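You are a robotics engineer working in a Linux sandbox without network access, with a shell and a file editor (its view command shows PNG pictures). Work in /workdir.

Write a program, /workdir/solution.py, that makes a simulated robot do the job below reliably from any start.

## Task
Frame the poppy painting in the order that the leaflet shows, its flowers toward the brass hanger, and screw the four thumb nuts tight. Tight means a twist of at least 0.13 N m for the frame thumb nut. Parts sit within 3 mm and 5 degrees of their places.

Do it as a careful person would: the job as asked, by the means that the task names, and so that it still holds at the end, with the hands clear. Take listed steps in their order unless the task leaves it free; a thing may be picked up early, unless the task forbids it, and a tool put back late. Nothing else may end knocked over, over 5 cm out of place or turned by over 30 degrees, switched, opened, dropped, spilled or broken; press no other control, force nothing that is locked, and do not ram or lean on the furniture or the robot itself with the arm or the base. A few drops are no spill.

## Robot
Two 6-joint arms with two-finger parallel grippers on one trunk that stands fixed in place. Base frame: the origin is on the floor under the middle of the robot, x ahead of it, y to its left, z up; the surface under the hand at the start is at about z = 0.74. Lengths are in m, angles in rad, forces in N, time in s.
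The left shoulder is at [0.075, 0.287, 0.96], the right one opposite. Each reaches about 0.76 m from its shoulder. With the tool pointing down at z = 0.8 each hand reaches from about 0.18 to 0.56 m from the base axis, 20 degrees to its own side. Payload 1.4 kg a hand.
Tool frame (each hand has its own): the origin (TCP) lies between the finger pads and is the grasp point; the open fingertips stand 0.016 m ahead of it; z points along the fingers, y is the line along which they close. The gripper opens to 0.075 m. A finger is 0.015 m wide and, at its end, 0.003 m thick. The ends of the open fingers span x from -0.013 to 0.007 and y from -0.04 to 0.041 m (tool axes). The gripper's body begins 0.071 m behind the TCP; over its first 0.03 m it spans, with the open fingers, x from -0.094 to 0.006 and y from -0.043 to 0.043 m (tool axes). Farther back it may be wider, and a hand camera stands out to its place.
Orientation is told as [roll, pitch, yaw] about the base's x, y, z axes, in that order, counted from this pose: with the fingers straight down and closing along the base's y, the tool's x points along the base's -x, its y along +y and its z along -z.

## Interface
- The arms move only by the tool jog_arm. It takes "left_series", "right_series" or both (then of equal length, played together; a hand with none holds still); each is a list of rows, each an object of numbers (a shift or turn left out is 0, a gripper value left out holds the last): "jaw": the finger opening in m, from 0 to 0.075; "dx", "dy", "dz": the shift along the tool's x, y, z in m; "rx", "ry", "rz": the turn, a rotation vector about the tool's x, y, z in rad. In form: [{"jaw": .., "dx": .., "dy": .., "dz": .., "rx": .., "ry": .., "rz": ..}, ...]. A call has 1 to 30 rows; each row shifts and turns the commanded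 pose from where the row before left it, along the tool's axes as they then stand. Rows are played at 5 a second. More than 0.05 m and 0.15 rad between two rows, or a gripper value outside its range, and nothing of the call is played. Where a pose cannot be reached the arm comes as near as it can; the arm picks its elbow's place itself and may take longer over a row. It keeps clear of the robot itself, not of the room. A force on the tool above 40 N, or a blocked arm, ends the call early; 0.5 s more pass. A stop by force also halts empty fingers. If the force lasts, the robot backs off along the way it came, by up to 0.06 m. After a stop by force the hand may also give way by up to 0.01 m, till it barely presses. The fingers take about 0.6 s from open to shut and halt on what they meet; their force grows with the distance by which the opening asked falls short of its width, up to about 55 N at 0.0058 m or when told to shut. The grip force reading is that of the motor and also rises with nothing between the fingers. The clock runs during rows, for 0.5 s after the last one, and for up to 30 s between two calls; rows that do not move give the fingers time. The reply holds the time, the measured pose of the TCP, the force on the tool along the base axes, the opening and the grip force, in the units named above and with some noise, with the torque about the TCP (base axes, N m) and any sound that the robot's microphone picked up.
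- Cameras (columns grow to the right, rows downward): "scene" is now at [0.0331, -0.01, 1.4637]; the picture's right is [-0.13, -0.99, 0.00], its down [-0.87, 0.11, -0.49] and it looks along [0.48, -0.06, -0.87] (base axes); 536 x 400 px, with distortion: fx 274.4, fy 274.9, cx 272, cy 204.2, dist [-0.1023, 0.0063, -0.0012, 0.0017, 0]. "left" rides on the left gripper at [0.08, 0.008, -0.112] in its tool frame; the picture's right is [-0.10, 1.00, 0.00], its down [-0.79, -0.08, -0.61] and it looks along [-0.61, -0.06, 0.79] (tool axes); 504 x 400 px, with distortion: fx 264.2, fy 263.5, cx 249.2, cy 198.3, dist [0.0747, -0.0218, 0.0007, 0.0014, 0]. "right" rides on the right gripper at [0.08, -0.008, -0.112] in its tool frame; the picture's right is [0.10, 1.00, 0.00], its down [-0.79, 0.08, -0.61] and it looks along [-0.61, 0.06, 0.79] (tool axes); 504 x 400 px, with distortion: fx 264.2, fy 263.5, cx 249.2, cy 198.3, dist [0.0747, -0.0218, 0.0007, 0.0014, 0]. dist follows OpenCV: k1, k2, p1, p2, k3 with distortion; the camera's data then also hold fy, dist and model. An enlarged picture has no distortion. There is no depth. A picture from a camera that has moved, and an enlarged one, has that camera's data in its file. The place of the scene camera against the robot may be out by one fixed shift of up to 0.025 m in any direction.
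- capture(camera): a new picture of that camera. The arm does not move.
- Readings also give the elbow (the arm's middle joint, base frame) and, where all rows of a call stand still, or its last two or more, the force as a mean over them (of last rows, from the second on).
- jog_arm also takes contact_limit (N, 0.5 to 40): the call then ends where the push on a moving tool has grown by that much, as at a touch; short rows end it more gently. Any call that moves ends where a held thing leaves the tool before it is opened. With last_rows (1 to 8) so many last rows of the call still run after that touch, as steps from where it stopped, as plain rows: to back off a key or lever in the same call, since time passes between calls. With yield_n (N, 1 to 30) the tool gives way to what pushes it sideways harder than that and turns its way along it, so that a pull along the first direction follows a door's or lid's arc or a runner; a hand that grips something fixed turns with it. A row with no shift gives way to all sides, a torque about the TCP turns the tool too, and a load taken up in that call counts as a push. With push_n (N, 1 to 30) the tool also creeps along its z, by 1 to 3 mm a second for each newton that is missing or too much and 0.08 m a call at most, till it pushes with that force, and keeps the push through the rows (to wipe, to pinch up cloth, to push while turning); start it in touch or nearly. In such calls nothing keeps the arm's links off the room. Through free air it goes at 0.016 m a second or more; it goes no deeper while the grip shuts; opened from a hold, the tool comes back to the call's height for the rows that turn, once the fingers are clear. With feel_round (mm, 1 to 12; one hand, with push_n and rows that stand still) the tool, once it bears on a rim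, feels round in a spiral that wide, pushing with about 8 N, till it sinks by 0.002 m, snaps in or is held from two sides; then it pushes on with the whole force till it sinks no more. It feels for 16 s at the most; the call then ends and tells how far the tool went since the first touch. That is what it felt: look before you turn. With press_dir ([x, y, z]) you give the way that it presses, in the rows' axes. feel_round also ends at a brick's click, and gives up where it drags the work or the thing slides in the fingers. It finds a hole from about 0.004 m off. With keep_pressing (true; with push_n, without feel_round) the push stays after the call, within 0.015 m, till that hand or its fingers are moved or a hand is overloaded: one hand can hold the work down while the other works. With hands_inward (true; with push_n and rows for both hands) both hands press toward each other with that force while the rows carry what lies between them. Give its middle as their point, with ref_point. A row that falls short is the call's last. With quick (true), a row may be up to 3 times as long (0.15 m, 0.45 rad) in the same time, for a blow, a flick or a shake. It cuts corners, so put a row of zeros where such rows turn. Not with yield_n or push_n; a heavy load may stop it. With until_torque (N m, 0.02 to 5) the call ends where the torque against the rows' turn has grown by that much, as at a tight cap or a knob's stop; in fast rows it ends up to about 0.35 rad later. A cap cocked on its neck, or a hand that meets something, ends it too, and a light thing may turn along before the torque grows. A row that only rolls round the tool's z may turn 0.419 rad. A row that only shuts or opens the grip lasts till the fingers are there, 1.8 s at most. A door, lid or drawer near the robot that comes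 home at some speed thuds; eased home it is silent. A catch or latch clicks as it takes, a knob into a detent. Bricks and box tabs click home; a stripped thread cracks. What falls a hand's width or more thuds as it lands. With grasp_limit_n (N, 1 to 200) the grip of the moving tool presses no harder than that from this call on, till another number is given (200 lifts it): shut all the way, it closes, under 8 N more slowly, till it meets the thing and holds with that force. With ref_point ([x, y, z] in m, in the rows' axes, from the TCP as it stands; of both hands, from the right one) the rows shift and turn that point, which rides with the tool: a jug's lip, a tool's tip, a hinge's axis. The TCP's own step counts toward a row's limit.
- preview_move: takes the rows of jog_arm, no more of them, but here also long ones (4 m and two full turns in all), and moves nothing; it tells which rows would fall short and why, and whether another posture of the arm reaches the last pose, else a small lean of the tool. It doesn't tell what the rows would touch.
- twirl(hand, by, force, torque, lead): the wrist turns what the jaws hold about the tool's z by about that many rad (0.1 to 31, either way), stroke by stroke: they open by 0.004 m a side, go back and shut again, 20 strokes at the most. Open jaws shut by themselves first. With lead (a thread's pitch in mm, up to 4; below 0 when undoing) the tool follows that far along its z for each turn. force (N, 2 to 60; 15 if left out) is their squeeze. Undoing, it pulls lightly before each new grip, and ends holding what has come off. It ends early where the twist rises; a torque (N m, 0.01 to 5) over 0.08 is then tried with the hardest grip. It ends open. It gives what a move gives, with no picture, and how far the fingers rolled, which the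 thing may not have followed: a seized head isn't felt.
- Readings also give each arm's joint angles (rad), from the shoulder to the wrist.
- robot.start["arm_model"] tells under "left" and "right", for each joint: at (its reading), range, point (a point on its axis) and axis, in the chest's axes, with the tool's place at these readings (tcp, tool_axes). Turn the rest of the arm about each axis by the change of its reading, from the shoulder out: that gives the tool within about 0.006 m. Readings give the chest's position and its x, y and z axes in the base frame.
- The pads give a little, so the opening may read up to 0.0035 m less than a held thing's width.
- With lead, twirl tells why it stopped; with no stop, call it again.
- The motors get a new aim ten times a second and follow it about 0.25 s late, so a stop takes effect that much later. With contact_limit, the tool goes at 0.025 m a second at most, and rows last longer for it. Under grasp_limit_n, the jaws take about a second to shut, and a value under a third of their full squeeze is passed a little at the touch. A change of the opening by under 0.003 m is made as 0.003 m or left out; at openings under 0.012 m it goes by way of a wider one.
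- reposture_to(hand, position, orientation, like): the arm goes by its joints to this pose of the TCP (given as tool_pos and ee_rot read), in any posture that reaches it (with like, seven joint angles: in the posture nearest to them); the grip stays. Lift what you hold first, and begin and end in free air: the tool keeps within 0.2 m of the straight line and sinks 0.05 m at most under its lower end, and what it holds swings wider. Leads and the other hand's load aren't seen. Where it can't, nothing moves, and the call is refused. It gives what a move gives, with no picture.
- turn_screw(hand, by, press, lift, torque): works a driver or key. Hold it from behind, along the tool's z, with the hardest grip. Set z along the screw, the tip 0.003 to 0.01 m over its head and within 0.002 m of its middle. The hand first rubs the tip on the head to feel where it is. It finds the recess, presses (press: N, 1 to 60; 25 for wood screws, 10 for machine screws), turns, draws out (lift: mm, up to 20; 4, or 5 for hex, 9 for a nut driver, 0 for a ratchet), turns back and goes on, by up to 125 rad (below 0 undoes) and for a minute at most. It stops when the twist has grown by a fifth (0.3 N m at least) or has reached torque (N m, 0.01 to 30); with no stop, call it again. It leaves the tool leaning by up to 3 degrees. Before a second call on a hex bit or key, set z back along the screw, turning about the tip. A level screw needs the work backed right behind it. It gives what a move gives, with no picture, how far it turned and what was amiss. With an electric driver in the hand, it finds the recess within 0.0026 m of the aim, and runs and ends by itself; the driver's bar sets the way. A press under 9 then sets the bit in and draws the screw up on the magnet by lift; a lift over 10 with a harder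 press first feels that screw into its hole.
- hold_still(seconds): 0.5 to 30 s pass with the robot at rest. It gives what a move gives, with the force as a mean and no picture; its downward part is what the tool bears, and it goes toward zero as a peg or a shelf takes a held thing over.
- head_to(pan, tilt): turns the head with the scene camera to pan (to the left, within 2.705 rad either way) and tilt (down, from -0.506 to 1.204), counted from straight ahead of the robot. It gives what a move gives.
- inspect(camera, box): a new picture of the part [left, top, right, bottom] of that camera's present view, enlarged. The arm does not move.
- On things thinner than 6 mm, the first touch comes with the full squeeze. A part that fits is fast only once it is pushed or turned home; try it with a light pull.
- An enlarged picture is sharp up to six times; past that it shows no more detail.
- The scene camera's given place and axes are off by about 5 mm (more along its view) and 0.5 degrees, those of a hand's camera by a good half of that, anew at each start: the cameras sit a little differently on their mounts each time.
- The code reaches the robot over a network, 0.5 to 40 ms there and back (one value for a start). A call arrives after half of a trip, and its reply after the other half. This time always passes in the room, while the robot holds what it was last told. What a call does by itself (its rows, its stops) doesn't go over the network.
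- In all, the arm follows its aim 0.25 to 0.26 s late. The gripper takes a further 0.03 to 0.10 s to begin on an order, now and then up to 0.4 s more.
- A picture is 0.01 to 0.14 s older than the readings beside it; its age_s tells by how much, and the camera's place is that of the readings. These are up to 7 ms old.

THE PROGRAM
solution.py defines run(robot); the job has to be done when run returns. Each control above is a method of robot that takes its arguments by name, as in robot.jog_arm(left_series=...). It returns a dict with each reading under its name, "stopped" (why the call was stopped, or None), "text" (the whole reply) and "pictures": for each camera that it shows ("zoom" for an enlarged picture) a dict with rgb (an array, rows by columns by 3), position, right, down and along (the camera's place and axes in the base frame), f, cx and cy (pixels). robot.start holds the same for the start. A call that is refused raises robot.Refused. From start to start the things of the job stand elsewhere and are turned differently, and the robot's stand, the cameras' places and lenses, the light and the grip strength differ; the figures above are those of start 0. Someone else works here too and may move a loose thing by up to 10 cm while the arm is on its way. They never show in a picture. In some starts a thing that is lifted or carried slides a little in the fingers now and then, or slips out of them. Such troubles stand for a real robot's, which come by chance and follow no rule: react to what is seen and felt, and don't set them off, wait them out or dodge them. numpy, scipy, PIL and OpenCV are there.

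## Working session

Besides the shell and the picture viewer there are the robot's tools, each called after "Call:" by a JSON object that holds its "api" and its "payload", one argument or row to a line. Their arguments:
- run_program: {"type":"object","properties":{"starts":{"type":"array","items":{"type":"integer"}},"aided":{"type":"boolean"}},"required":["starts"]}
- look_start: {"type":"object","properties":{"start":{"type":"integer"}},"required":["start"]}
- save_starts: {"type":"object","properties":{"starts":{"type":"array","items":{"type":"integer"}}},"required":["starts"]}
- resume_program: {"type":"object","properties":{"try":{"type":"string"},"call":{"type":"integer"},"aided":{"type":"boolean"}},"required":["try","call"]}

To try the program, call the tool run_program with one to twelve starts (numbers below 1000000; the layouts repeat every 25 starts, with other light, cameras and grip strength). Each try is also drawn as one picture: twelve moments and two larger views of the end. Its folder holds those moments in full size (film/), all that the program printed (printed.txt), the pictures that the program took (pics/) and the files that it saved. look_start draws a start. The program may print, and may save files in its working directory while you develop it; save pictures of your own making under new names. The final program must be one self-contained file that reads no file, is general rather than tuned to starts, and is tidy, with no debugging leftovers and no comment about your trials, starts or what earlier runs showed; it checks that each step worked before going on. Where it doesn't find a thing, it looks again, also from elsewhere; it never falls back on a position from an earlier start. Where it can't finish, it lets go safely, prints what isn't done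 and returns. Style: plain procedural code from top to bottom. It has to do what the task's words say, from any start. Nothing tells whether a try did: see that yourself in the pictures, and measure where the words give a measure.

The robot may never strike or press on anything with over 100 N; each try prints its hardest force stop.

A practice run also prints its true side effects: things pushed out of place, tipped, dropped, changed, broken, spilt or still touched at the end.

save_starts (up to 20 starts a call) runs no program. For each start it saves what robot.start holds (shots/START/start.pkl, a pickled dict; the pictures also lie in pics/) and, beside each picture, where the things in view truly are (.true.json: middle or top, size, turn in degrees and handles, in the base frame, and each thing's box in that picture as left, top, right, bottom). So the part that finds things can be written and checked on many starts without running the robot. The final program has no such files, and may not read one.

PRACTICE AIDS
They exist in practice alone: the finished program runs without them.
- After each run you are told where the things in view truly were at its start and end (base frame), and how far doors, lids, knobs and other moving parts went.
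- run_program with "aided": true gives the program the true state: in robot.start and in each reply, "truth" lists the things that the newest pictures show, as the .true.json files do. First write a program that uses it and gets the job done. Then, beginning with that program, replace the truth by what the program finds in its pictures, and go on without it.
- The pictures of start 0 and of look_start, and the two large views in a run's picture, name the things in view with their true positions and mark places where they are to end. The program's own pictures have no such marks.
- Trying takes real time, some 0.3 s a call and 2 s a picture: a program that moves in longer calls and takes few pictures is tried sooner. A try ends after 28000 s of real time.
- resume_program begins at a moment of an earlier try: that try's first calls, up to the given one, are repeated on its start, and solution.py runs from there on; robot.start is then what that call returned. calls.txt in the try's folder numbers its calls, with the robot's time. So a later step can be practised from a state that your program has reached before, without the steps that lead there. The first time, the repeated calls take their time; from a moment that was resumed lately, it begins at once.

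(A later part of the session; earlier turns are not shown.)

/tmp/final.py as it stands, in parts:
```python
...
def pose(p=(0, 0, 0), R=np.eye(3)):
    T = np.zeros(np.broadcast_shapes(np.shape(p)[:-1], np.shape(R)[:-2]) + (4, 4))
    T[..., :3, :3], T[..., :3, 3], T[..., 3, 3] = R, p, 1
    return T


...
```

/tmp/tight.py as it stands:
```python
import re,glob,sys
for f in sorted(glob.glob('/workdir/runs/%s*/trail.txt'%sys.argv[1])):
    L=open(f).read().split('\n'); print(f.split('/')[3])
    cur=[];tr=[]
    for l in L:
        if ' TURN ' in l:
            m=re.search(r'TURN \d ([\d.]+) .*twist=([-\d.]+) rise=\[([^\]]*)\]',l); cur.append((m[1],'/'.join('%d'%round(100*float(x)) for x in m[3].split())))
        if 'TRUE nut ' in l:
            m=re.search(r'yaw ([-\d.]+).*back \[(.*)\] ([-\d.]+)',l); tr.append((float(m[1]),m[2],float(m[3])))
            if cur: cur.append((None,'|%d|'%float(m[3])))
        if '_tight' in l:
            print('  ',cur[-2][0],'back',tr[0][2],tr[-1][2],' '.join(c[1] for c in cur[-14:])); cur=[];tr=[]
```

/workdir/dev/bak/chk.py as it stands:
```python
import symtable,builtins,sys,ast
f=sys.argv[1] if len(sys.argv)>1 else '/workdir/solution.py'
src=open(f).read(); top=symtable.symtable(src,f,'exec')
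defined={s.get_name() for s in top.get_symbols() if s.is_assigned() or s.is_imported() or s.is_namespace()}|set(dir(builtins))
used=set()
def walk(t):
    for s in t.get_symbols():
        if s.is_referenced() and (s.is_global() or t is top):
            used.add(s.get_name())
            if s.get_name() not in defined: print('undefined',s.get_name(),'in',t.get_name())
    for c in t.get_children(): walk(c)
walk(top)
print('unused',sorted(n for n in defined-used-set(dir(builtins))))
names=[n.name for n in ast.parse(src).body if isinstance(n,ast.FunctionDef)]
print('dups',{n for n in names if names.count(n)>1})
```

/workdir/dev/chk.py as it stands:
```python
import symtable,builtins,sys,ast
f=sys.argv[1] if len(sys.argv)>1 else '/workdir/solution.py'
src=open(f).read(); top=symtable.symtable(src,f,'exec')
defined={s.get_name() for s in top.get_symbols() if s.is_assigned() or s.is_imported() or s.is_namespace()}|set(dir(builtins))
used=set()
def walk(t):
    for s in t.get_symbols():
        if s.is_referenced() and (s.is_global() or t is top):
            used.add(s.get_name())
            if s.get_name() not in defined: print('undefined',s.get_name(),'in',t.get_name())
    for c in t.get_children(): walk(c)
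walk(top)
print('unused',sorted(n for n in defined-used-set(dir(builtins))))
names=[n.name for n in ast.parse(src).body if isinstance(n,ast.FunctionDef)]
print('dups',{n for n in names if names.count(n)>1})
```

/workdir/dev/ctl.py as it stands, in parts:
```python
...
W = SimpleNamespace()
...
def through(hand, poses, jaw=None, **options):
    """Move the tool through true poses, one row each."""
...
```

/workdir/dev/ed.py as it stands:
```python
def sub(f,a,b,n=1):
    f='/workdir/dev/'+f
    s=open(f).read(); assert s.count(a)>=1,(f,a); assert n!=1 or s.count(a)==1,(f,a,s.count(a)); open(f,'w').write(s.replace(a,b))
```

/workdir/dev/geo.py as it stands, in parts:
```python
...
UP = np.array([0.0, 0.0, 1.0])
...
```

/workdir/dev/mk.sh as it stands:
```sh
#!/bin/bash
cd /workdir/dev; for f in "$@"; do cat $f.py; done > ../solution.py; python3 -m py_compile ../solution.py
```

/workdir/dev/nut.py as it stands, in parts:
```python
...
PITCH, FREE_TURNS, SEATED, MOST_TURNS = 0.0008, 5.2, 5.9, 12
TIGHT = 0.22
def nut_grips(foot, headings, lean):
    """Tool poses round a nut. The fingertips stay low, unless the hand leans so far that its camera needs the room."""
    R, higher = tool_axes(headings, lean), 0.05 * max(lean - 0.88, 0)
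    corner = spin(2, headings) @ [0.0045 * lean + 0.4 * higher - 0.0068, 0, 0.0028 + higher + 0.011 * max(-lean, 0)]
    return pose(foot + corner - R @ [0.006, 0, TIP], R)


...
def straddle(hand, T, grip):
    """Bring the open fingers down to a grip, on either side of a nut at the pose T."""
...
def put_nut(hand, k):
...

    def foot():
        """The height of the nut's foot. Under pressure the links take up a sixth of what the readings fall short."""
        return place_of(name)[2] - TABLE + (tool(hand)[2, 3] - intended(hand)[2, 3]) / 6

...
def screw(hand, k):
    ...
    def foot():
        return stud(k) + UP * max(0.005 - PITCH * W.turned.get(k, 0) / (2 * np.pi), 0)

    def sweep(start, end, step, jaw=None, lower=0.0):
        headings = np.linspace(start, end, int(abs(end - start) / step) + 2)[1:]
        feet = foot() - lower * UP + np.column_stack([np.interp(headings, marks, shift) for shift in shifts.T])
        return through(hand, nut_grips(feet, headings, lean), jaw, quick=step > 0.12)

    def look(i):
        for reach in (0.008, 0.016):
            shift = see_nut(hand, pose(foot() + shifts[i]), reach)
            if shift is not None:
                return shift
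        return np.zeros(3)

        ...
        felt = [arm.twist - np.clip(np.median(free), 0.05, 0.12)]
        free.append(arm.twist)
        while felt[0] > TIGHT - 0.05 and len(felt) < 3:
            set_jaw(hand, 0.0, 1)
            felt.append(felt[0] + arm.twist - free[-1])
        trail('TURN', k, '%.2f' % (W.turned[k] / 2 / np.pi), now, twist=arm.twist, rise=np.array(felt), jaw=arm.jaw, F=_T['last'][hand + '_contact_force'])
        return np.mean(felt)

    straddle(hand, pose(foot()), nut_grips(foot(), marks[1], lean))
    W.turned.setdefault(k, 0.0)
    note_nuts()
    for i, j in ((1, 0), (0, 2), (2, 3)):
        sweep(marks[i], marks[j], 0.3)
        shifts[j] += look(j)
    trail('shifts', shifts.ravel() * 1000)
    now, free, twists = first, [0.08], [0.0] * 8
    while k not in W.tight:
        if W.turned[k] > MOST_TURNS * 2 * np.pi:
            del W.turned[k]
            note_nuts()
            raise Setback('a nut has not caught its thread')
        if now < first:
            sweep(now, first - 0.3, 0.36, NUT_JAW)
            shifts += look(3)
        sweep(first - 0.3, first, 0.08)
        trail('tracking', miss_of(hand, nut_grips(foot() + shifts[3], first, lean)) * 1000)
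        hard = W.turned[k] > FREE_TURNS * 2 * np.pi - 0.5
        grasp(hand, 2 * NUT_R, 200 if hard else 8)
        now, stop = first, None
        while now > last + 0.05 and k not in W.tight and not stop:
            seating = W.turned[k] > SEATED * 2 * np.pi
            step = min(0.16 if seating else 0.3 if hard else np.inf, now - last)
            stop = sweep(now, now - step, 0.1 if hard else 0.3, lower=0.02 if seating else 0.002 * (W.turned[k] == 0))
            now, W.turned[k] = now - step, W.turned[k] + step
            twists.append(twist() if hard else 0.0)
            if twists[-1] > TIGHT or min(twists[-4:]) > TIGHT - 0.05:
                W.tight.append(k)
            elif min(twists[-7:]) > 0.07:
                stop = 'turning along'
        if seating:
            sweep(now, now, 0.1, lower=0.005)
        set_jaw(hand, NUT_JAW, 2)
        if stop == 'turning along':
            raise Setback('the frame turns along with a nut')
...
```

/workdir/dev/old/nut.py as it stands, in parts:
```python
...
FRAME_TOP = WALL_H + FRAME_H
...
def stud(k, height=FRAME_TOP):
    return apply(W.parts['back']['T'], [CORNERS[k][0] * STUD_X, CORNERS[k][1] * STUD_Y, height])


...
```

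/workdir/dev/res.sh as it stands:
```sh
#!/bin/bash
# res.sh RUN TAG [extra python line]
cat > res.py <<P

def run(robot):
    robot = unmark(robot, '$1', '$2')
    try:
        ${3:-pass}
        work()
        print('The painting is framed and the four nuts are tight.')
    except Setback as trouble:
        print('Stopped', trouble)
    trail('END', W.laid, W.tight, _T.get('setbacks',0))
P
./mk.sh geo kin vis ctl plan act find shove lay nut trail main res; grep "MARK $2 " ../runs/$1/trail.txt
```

```bash
cd /workdir/runs && grep "TURN 3\|TRUE nut\|SETBACK\|SCREW" 048_start135/trail.txt | sed -n '10,62p' | cut -c1-150
```

```text
[368 663s 1024r] TRUE nut [0.45, -0.072, 0.783] yaw -101.0 tilt 0 [0.776, 0.789] back [540. -14.] -109.0 
[374 674s 1043r] TRUE nut [0.45, -0.073, 0.782] yaw 38.0 tilt 0 [0.776, 0.789] back [539. -14.] -109.0 
[378 680s 1053r] TURN 3 5.55 2.168141972738016 twist=0.03 rise=[-0.05] jaw=0.0196 F=[-1.6, -0.4, -0.7]
[379 681s 1056r] TURN 3 5.60 1.8681419727380157 twist=0.12 rise=[0.07] jaw=0.0192 F=[2.3, 0.8, -0.8]
[380 682s 1061r] TURN 3 5.64 1.5681419727380157 twist=0.09 rise=[0.01] jaw=0.0192 F=[8.3, 3.2, -0.9]
[381 684s 1064r] TURN 3 5.69 1.2681419727380157 twist=0.1 rise=[0.02] jaw=0.0192 F=[6.1, 2.4, 0.2]
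[382 685s 1068r] TURN 3 5.74 0.9681419727380156 twist=0.05 rise=[-0.04] jaw=0.0192 F=[4.5, 0.3, -0.3]
[383 686s 1072r] TURN 3 5.79 0.6681419727380156 twist=0.1 rise=[0.02] jaw=0.0192 F=[4.0, 1.0, -0.4]
[384 688s 1075r] TURN 3 5.83 0.3681419727380156 twist=0.12 rise=[0.03] jaw=0.0192 F=[-1.6, -2.0, 0.4]
[385 689s 1078r] TURN 3 5.88 0.06814197273801559 twist=0.11 rise=[0.01] jaw=0.0192 F=[-5.7, -3.6, 0.9]
[386 690s 1080r] TURN 3 5.93 -0.2318580272619844 twist=0.11 rise=[0.01] jaw=0.0192 F=[-8.7, -4.8, 1.7]
[387 691s 1083r] TURN 3 5.96 -0.3918580272619844 twist=0.08 rise=[-0.02] jaw=0.0192 F=[-8.0, -5.8, 4.0]
[388 692s 1085r] TURN 3 5.98 -0.5518580272619844 twist=0.11 rise=[0.01] jaw=0.0192 F=[-4.6, -2.7, 3.0]
[389 692s 1088r] TURN 3 6.01 -0.7118580272619844 twist=0.14 rise=[0.04] jaw=0.0192 F=[-4.6, -4.0, 2.5]
[390 694s 1091r] TURN 3 6.03 -0.8718580272619845 twist=0.22 rise=[0.12] jaw=0.0192 F=[-6.5, -5.1, 1.6]
[393 696s 1096r] TURN 3 6.06 -1.0318580272619844 twist=0.24 rise=[0.23 0.16 0.13] jaw=0.0192 F=[-1.6, -1.9, 3.6]
[394 697s 1099r] TURN 3 6.08 -1.1918580272619843 twist=0.25 rise=[0.14] jaw=0.0192 F=[-6.8, -3.5, 3.0]
[397 699s 1105r] TURN 3 6.11 -1.3518580272619842 twist=0.25 rise=[0.21 0.13 0.14] jaw=0.0192 F=[-3.1, -2.0, 3.2]
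[399 700s 1109r] TRUE nut [0.448, -0.074, 0.782] yaw 173.0 tilt 0 [0.775, 0.788] back [548. -33.] -120.0 
[403 706s 1119r] TURN 3 6.13 2.3081419727380155 twist=0.18 rise=[0.07] jaw=0.0204 F=[5.1, 1.9, 3.0]
[404 707s 1122r] TURN 3 6.16 2.1481419727380153 twist=0.25 rise=[0.14] jaw=0.0204 F=[4.1, 2.3, 2.8]
[405 708s 1124r] TURN 3 6.18 1.9881419727380154 twist=0.2 rise=[0.09] jaw=0.0204 F=[4.0, 2.8, 1.4]
[406 709s 1127r] TURN 3 6.21 1.8281419727380155 twist=0.26 rise=[0.15] jaw=0.0204 F=[9.2, 3.4, 1.1]
[407 710s 1129r] TURN 3 6.24 1.6681419727380156 twist=0.24 rise=[0.12] jaw=0.0204 F=[5.0, 2.8, 0.4]
[410 712s 1136r] TURN 3 6.26 1.5081419727380156 twist=0.3 rise=[0.21 0.19 0.18] jaw=0.0204 F=[2.0, 0.4, -0.5]
[411 713s 1139r] TURN 3 6.29 1.3481419727380157 twist=0.24 rise=[0.12] jaw=0.0204 F=[5.6, 1.5, 0.8]
[414 715s 1146r] TURN 3 6.31 1.1881419727380158 twist=0.27 rise=[0.2  0.18 0.15] jaw=0.02 F=[5.1, 2.3, 0.3]
[417 718s 1152r] TURN 3 6.34 1.0281419727380159 twist=0.3 rise=[0.21 0.19 0.18] jaw=0.02 F=[5.0, 2.0, -0.1]
[417 718s 1152r] SETBACK the frame turns along with a nut 
[433 728s 1178r] SCREW 3 0.26 2.4632172471937057 -1.3765071071938193 
[448 753s 1198r] TURN 3 6.36 2.3032172471937056 twist=0.24 rise=[0.16] jaw=0.0207 F=[1.4, -1.0, 0.9]
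[449 754s 1200r] TURN 3 6.39 2.1432172471937054 twist=0.07 rise=[-0.05] jaw=0.02 F=[1.2, -0.4, 3.8]
[452 756s 1206r] TURN 3 6.41 1.9832172471937055 twist=0.23 rise=[0.21 0.17 0.15] jaw=0.0192 F=[4.6, 2.2, 2.3]
[455 759s 1213r] TURN 3 6.44 1.8232172471937056 twist=0.31 rise=[0.22 0.2  0.19] jaw=0.0192 F=[5.4, 2.0, 1.4]
[458 761s 1219r] TURN 3 6.46 1.6632172471937057 twist=0.27 rise=[0.23 0.17 0.15] jaw=0.0192 F=[5.1, 2.1, 1.5]
[461 764s 1227r] TURN 3 6.49 1.5032172471937058 twist=0.34 rise=[0.29 0.19 0.22] jaw=0.0192 F=[5.0, 0.5, 1.4]
[463 765s 1229r] TRUE nut [0.464, -0.066, 0.782] yaw 67.0 tilt 0 [0.775, 0.788] back [ 492. -170.] 142.0 
[500 811s 1289r] TRUE nut [0.385, -0.168, 0.787] yaw 136.0 tilt 0 [0.78, 0.793] back [ 492. -170.] 142.0 
[502 814s 1292r] SCREW 0 0.26 2.3160145563633994 -1.4364433354244093 
[519 834s 1319r] TRUE nut [0.385, -0.169, 0.786] yaw -60.0 tilt 0 [0.78, 0.793] back [ 491. -169.] 143.0 
[525 844s 1336r] TRUE nut [0.384, -0.17, 0.786] yaw 85.0 tilt 0 [0.779, 0.792] back [ 491. -169.] 143.0 
[531 855s 1353r] TRUE nut [0.383, -0.171, 0.785] yaw -128.0 tilt 0 [0.779, 0.792] back [ 490. -169.] 143.0 
[537 865s 1370r] TRUE nut [0.383, -0.171, 0.785] yaw 31.0 tilt 0 [0.778, 0.791] back [ 490. -170.] 143.0 
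[543 875s 1386r] TRUE nut [0.383, -0.172, 0.784] yaw 176.0 tilt 0 [0.778, 0.791] back [ 490. -170.] 144.0 
[549 886s 1402r] TRUE nut [0.382, -0.173, 0.784] yaw -37.0 tilt 0 [0.777, 0.79] back [ 489. -170.] 144.0 
[555 896s 1422r] TRUE nut [0.382, -0.173, 0.783] yaw 120.0 tilt 0 [0.777, 0.79] back [ 489. -170.] 144.0 
[561 906s 1441r] TRUE nut [0.381, -0.174, 0.783] yaw -96.0 tilt 0 [0.776, 0.789] back [ 488. -171.] 144.0 
[567 916s 1460r] TRUE nut [0.381, -0.175, 0.782] yaw 51.0 tilt 0 [0.776, 0.789] back [ 488. -171.] 145.0 
[586 939s 1520r] TRUE nut [0.38, -0.176, 0.782] yaw -151.0 tilt 0 [0.775, 0.788] back [ 487. -171.] 145.0 
[604 956s 1561r] TRUE nut [0.38, -0.177, 0.782] yaw 121.0 tilt 0 [0.775, 0.788] back [ 487. -171.] 145.0 
[624 980s 1592r] SETBACK the fingers did not close on the part 
[646 1007s 1625r] SETBACK the fingers did not close on the part 
[668 1036s 1659r] SETBACK the fingers did not close on the part 
```

```bash
cd /workdir/dev && cat > /tmp/e5.py <<'E'
from ed import sub
sub('nut.py','min(twists[-4:]) > TIGHT - 0.05','np.mean(twists[-4:]) > TIGHT - 0.055')
sub('nut.py','''            stop = sweep(now, now - step, 0.1 if hard else 0.3, lower=0.02 if seating else 0.002 * (W.turned[k] == 0))
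''','''            press = 0.022 + 0.01 * W.attempt if seating else 0.002 * (W.turned[k] == 0)
            stop = sweep(now, now - step, 0.1 if hard else 0.3, lower=press)
''')
E
PYTHONPATH=. python3 /tmp/e5.py; ./res.sh 048_start133 nut2_on "W.turned[0]=0.0; note_nuts()"; python3 chk.py
```

```text
[643 1054s 1635r] MARK nut2_on call 643 
unused ['run']
dups {'view_of', 'run'}
```

Call:
{"api": "resume_program", "payload": {
  "try": "048_start133",
  "call": 643,
  "aided": true
}}

```text
start 133: the program ran to its end; ended at 1548 s after 359 calls; force stops 0; side effects: none; picture: runs/052_start133/film.png
truly, at the start (base frame, m): frame back middle [0.536, -0.034, 0.763], turned -101.0 degrees; poppy painting middle [0.558, -0.264, 0.755], turned -119.0 degrees; red window mount middle [0.338, 0.097, 0.755], turned -103.0 degrees; cream window mount middle [0.348, -0.295, 0.755], turned -92.0 degrees; gilt slip middle [0.354, -0.113, 0.755], turned -84.0 degrees; acrylic pane middle [0.369, 0.306, 0.755], turned -83.0 degrees; walnut frame middle [0.577, 0.266, 0.746], turned -75.0 degrees; frame thumb nut middle [0.709, -0.306, 0.746], turned -38.0 degrees; frame thumb nut middle [0.441, -0.227, 0.746], turned 138.0 degrees; frame thumb nut middle [0.453, -0.46, 0.746], turned -132.0 degrees; frame thumb nut middle [0.527, -0.45, 0.746], turned -120.0 degrees; sheet rest middle [0.338, 0.097, 0.747], turned -103.0 degrees; sheet rest middle [0.348, -0.295, 0.747], turned -92.0 degrees; sheet rest middle [0.354, -0.113, 0.747], turned -84.0 degrees; sheet rest middle [0.369, 0.306, 0.747], turned -83.0 degrees; sheet rest middle [0.558, -0.264, 0.747], turned -119.0 degrees
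truly, at the end (base frame, m): frame back middle [0.513, -0.06, 0.763], turned 56.0 degrees; poppy painting middle [0.523, -0.066, 0.749], turned 56.0 degrees; red window mount middle [0.523, -0.066, 0.752], turned 56.0 degrees; cream window mount middle [0.523, -0.066, 0.755], turned -124.0 degrees; gilt slip middle [0.523, -0.066, 0.758], turned 56.0 degrees; acrylic pane middle [0.524, -0.066, 0.761], turned 56.0 degrees; walnut frame middle [0.523, -0.066, 0.769], turned 56.0 degrees; frame thumb nut middle [0.53, -0.173, 0.782], turned -50.0 degrees; frame thumb nut middle [0.624, -0.032, 0.782], turned -75.0 degrees; frame thumb nut middle [0.516, 0.041, 0.782], turned -119.0 degrees; frame thumb nut middle [0.422, -0.101, 0.782], turned -131.0 degrees; sheet rest middle [0.37, 0.305, 0.747], turned -82.0 degrees; red tube middle [0.363, -0.539, 0.748], turned -5.0 degrees; white box right front ear middle [0.328, -0.652, 0.741], turned to -0.0 degrees (shut 90.0, open 0.0); sheet rest middle [0.348, -0.295, 0.747], turned -92.0 degrees; sheet rest middle [0.338, 0.097, 0.747], turned -103.0 degrees
truly, parts that move: white box right front ear turns from 90 (shut) to 0 (open) degrees: -0 at the start, -0 to -0 on the way, -0 at the end; white box inner wall turns from 90 (shut) to 0 (open) degrees: -0 at the start, -0 to -0 on the way, -0 at the end; white box wall top turns from 90 (shut) to 0 (open) degrees: -0 at the start, -0 to -0 on the way, -0 at the end; white box front wall turns from 90 (shut) to 0 (open) degrees: -0 at the start, -0 to -0 on the way, -0 at the end
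The painting is framed and the four nuts are tight.
```

```bash
cd /workdir/runs && python3 /tmp/tight.py 052; grep "tracking\|shifts\|straddle\|SETBACK\|SCREW\|nut seen\|TRUE nut\|SLIDE" 052_start133/trail.txt | cut -c1-140 | head -64
```

```text
052_start133
   6.19 back 84.0 83.0 -4 -1 -4 3 -8 -6 0 -1 -1 5 |83| 15 33/20/19 |83|
   6.16 back 58.0 56.0 0 0 -3 0 -3 -4 -2 -1 3 21/9/10 |56| 25/19/18 36/35/29 |56|
[655 1062s 836r] SCREW 0 0.26 2.137680833558357 -0.8293788948320036 
[657 1075s 840r] nut seen [ 8.01  1.09 -4.16] clarity=0.9778 score=0.8836 pic=10
[659 1078s 842r] nut seen [-1.82 -2.04  1.74] clarity=0.9028 score=1.0492 pic=11
[661 1079s 843r] nut seen [-0.29  0.09  1.09] clarity=0.9111 score=1.0335 pic=12
[662 1080s 843r] straddle [-0.9   0.87 -0.74  3.74  4.17 -3.46] 
[664 1081s 845r] nut seen [-4.58  2.51  1.46] clarity=0.8694 score=0.9466 pic=13
[666 1083s 846r] nut seen [-1.49  1.24 -0.5 ] clarity=0.9611 score=1.0067 pic=14
[668 1085s 848r] nut seen [ 17.48 -18.67  23.53] clarity=0.7028 score=0.7369 pic=15
[669 1085s 848r] nut seen [-8.11  5.37  2.49] clarity=0.9806 score=0.7901 pic=16
[669 1085s 848r] shifts [-4.58  2.51  1.46  0.    0.    0.   -1.49  1.24 -0.5  -8.11  5.37  2.49] 
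[670 1086s 849r] tracking [ 1.61 -0.29  0.46  2.14 -3.77  0.63] 
[674 1093s 861r] TRUE nut [0.46, 0.008, 0.786] yaw 114.0 tilt 0 [0.78, 0.793] back [515. -83.] 84.0 
[676 1096s 863r] nut seen [ 3.79 -2.24 -2.16] clarity=0.975 score=1.0401 pic=17
[677 1097s 864r] tracking [-0.31  3.5   1.03  4.84 -3.83  7.38] 
[681 1104s 876r] TRUE nut [0.46, 0.008, 0.786] yaw -57.0 tilt 0 [0.779, 0.792] back [515. -83.] 84.0 
[683 1106s 878r] nut seen [-1.04 -0.09  0.44] clarity=0.9694 score=0.9956 pic=18
[684 1108s 878r] tracking [ 1.4   1.53  1.08 11.58 -5.25  1.33] 
[688 1114s 894r] TRUE nut [0.459, 0.008, 0.785] yaw 135.0 tilt 0 [0.779, 0.792] back [515. -83.] 84.0 
[690 1116s 896r] nut seen [-0.36 -0.28 -0.34] clarity=0.9528 score=0.9893 pic=19
[691 1118s 896r] tracking [ 1.11  0.31  0.44  1.32 -1.6  -1.69] 
[695 1125s 908r] TRUE nut [0.461, 0.009, 0.785] yaw -24.0 tilt 0 [0.779, 0.792] back [516. -83.] 84.0 
[697 1127s 910r] nut seen [ 1.02  1.39 -0.13] clarity=0.9417 score=0.9782 pic=20
[698 1128s 911r] tracking [ 1.7   0.77 -0.26  5.12 -3.82 -2.58] 
[702 1135s 922r] TRUE nut [0.461, 0.009, 0.785] yaw 166.0 tilt 0 [0.778, 0.791] back [516. -83.] 84.0 
[704 1138s 924r] nut seen [ 0.69 -1.3   0.15] clarity=0.9667 score=1.0295 pic=21
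[705 1139s 925r] tracking [ 3.31  0.38  1.05  7.18 -6.81 -5.64] 
[709 1146s 937r] TRUE nut [0.46, 0.008, 0.784] yaw -3.0 tilt 0 [0.778, 0.791] back [516. -83.] 84.0 
[711 1148s 939r] nut seen [-1.4   0.87  0.51] clarity=0.9667 score=0.9719 pic=22
[712 1150s 940r] tracking [ 1.57  0.91  0.63  5.59 -4.6  -2.9 ] 
[716 1156s 952r] TRUE nut [0.459, 0.008, 0.784] yaw -159.0 tilt 0 [0.777, 0.79] back [515. -83.] 84.0 
[718 1158s 954r] nut seen [-0.19 -0.35 -0.6 ] clarity=0.9722 score=0.9801 pic=23
[719 1160s 954r] tracking [ 1.69  0.46  0.68  3.26 -1.32  0.15] 
[723 1167s 968r] TRUE nut [0.459, 0.008, 0.784] yaw 31.0 tilt 0 [0.777, 0.79] back [515. -83.] 84.0 
[725 1169s 970r] nut seen [ 0.24 -0.71 -0.17] clarity=0.975 score=1.007 pic=24
[726 1171s 971r] tracking [ 1.53  1.12  1.38  6.03 -5.2  -3.2 ] 
[730 1178s 984r] TRUE nut [0.459, 0.008, 0.783] yaw -137.0 tilt 0 [0.777, 0.79] back [515. -83.] 84.0 
[732 1180s 986r] nut seen [-0.52  0.27 -0.  ] clarity=0.9667 score=0.9661 pic=25
[733 1181s 987r] tracking [ 1.31  0.15  0.33  1.42 -1.45 -5.64] 
[737 1188s 1001r] TRUE nut [0.459, 0.008, 0.783] yaw 66.0 tilt 0 [0.776, 0.789] back [515. -83.] 84.0 
[739 1190s 1003r] nut seen [-0.11 -0.26  0.64] clarity=0.9722 score=0.9887 pic=26
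[740 1192s 1004r] tracking [ 1.65  1.63  0.11  6.59 -2.53 -2.54] 
[744 1199s 1017r] TRUE nut [0.459, 0.008, 0.783] yaw -104.0 tilt 0 [0.776, 0.789] back [515. -83.] 84.0 
[746 1201s 1018r] nut seen [ 0.19 -0.25 -0.01] clarity=0.9639 score=0.9864 pic=27
[747 1202s 1019r] tracking [ 0.71  1.58 -0.11  4.42 -0.59 -3.77] 
[760 1218s 1060r] TRUE nut [0.461, 0.009, 0.782] yaw 87.0 tilt 0 [0.776, 0.789] back [516. -82.] 84.0 
[762 1220s 1062r] nut seen [ 1.59  2.09 -0.28] clarity=0.9667 score=0.9475 pic=28
[763 1222s 1063r] tracking [ 2.19  1.76 -0.33 15.58 -7.36 -5.53] 
[781 1241s 1110r] TRUE nut [0.463, 0.01, 0.782] yaw -74.0 tilt 0 [0.775, 0.788] back [517. -82.] 83.0 
[783 1243s 1112r] nut seen [0.89 1.64 0.21] clarity=0.975 score=0.9572 pic=29
[784 1245s 1112r] tracking [ 1.66  1.74 -1.02 10.73 -1.94 -1.69] 
[792 1252s 1129r] TRUE nut [0.462, 0.01, 0.782] yaw -92.0 tilt 0 [0.775, 0.788] back [517. -82.] 83.0 
[804 1262s 1149r] SLIDE right 5 5 [541.35 -71.34] 52.90316590844612 
[827 1309s 1204r] nut seen [ 4.92  3.63 -1.  ] clarity=0.9972 score=0.9304 pic=50
[832 1313s 1207r] straddle [-0.88  1.22 -1.85  5.96  2.88  4.86] 
[853 1344s 1236r] nut seen [ 5.83  0.29 -2.47] clarity=0.9889 score=0.8723 pic=61
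[855 1347s 1238r] nut seen [-1.74  0.44  1.  ] clarity=0.95 score=1.054 pic=62
[857 1348s 1239r] nut seen [ 0.56 -0.04 -0.27] clarity=0.975 score=1.0291 pic=63
[858 1349s 1239r] straddle [ 1.93 -0.85  0.21 -7.43 -9.66 -3.74] 
[863 1356s 1248r] nut seen [ 1.72  0.72 -1.65] clarity=0.8972 score=0.9793 pic=68
[878 1376s 1272r] TRUE nut [0.535, -0.172, 0.787] yaw -18.0 tilt 0 [0.78, 0.793] back [525. -65.] 58.0 
[880 1379s 1273r] SCREW 2 0.26 2.005415073895163 -1.485243430093496 
[882 1381s 1275r] nut seen [ 6.08  0.34 -2.71] clarity=0.9417 score=0.8913 pic=72
[884 1383s 1277r] nut seen [-1.18 -1.89  0.52] clarity=0.9472 score=1.0399 pic=73
[886 1385s 1278r] nut seen [-0.62  0.34  0.38] clarity=0.9278 score=1.0329 pic=74
```

```bash
cd /workdir/dev && cat > /tmp/e6.py <<'E'
from ed import sub
sub('nut.py','''    def foot():
        return stud(k) + UP * max(0.005 - PITCH * W.turned.get(k, 0) / (2 * np.pi), 0)
''','''    def foot(headings):
        """Where the nut is to the hand, whose error changes with its heading."""
        height = FRAME_TOP + max(0.005 - PITCH * W.turned.get(k, 0) / (2 * np.pi), 0)
        return stud(k, height) + np.transpose([np.interp(headings, marks, shift) for shift in shifts.T])
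''')
sub('nut.py','''        feet = foot() - lower * UP + np.column_stack([np.interp(headings, marks, shift) for shift in shifts.T])
        return through(hand, nut_grips(feet, headings, lean), jaw, quick=step > 0.12)
''','''        return through(hand, nut_grips(foot(headings) - lower * UP, headings, lean), jaw, quick=step > 0.12)
''')
sub('nut.py','def look(i):','def look(heading):')
sub('nut.py','pose(foot() + shifts[i]), reach)','pose(foot(heading)), reach)')
sub('nut.py','straddle(hand, pose(foot()), nut_grips(foot(), marks[1], lean))','straddle(hand, pose(foot(marks[1])), nut_grips(foot(marks[1]), marks[1], lean))')
sub('nut.py','shifts[j] += look(j)','shifts[j] += look(marks[j])')
sub('nut.py','shifts += look(3)','shifts += look(first - 0.3)')
sub('nut.py','nut_grips(foot() + shifts[3], first, lean)','nut_grips(foot(first), first, lean)')
E
PYTHONPATH=. python3 /tmp/e6.py; ./mk.sh geo kin vis ctl plan act find shove lay nut trail main && python3 chk.py; sed -n '/^def screw/,/^def fasten/p' nut.py; df -h /workdir | tail -1; du -sh /workdir/runs
```

```text
unused ['run', 'unmark']
dups {'view_of'}
def screw(hand, k):
    """Run a nut down in light strokes. Then turn it with the hardest grip, bit by bit, until the wrist feels it tight.

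    At the end the hand also presses down a little, so that the frame does not turn along.
    """
    arm = W.arms[hand]
    lean, first, last = widest_stroke(hand, stud(k), obstacles(['back']))
    trail('SCREW', k, lean, first, last)
    if first - last < 1.0:
        raise Setback('there is no room to turn a nut')
    marks, shifts = np.linspace(last, first, 4), np.zeros((4, 3))

    def foot(headings):
        """Where the nut is to the hand, whose error changes with its heading."""
        height = FRAME_TOP + max(0.005 - PITCH * W.turned.get(k, 0) / (2 * np.pi), 0)
        return stud(k, height) + np.transpose([np.interp(headings, marks, shift) for shift in shifts.T])

    def sweep(start, end, step, jaw=None, lower=0.0):
        headings = np.linspace(start, end, int(abs(end - start) / step) + 2)[1:]
        return through(hand, nut_grips(foot(headings) - lower * UP, headings, lean), jaw, quick=step > 0.12)

    def look(heading):
        for reach in (0.008, 0.016):
            shift = see_nut(hand, pose(foot(heading)), reach)
            if shift is not None:
                return shift
        return np.zeros(3)

    def twist():
        """How much more the wrist feels than in free turning. A high value is read three times."""
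        felt = [arm.twist - np.clip(np.median(free), 0.05, 0.12)]
        free.append(arm.twist)
        while felt[0] > TIGHT - 0.05 and len(felt) < 3:
            set_jaw(hand, 0.0, 1)
            felt.append(felt[0] + arm.twist - free[-1])
        trail('TURN', k, '%.2f' % (W.turned[k] / 2 / np.pi), now, twist=arm.twist, rise=np.array(felt), jaw=arm.jaw, F=_T['last'][hand + '_contact_force'])
        return np.mean(felt)

    straddle(hand, pose(foot(marks[1])), nut_grips(foot(marks[1]), marks[1], lean))
    W.turned.setdefault(k, 0.0)
    note_nuts()
    for i, j in ((1, 0), (0, 2), (2, 3)):
        sweep(marks[i], marks[j], 0.3)
        shifts[j] += look(marks[j])
    trail('shifts', shifts.ravel() * 1000)
    now, free, twists = first, [0.08], [0.0] * 8
    while k not in W.tight:
        if W.turned[k] > MOST_TURNS * 2 * np.pi:
            del W.turned[k]
            note_nuts()
            raise Setback('a nut has not caught its thread')
        if now < first:
            sweep(now, first - 0.3, 0.36, NUT_JAW)
            shifts += look(first - 0.3)
        sweep(first - 0.3, first, 0.08)
        trail('tracking', miss_of(hand, nut_grips(foot(first), first, lean)) * 1000)
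        hard = W.turned[k] > FREE_TURNS * 2 * np.pi - 0.5
        grasp(hand, 2 * NUT_R, 200 if hard else 8)
        now, stop = first, None
        while now > last + 0.05 and k not in W.tight and not stop:
            seating = W.turned[k] > SEATED * 2 * np.pi
            step = min(0.16 if seating else 0.3 if hard else np.inf, now - last)
            press = 0.022 + 0.01 * W.attempt if seating else 0.002 * (W.turned[k] == 0)
            stop = sweep(now, now - step, 0.1 if hard else 0.3, lower=press)
            now, W.turned[k] = now - step, W.turned[k] + step
            twists.append(twist() if hard else 0.0)
            if twists[-1] > TIGHT or np.mean(twists[-4:]) > TIGHT - 0.055:
                W.tight.append(k)
            elif min(twists[-7:]) > 0.07:
                stop = 'turning along'
        if seating:
            sweep(now, now, 0.1, lower=0.005)
        set_jaw(hand, NUT_JAW, 2)
        if stop == 'turning along':
            raise Setback('the frame turns along with a nut')
        true_nut(stud(k), k)
    rise(hand, 0.05)


def fasten(hand):
/dev/vda        252G   23G   59G  29% /
22G	/workdir/runs
```

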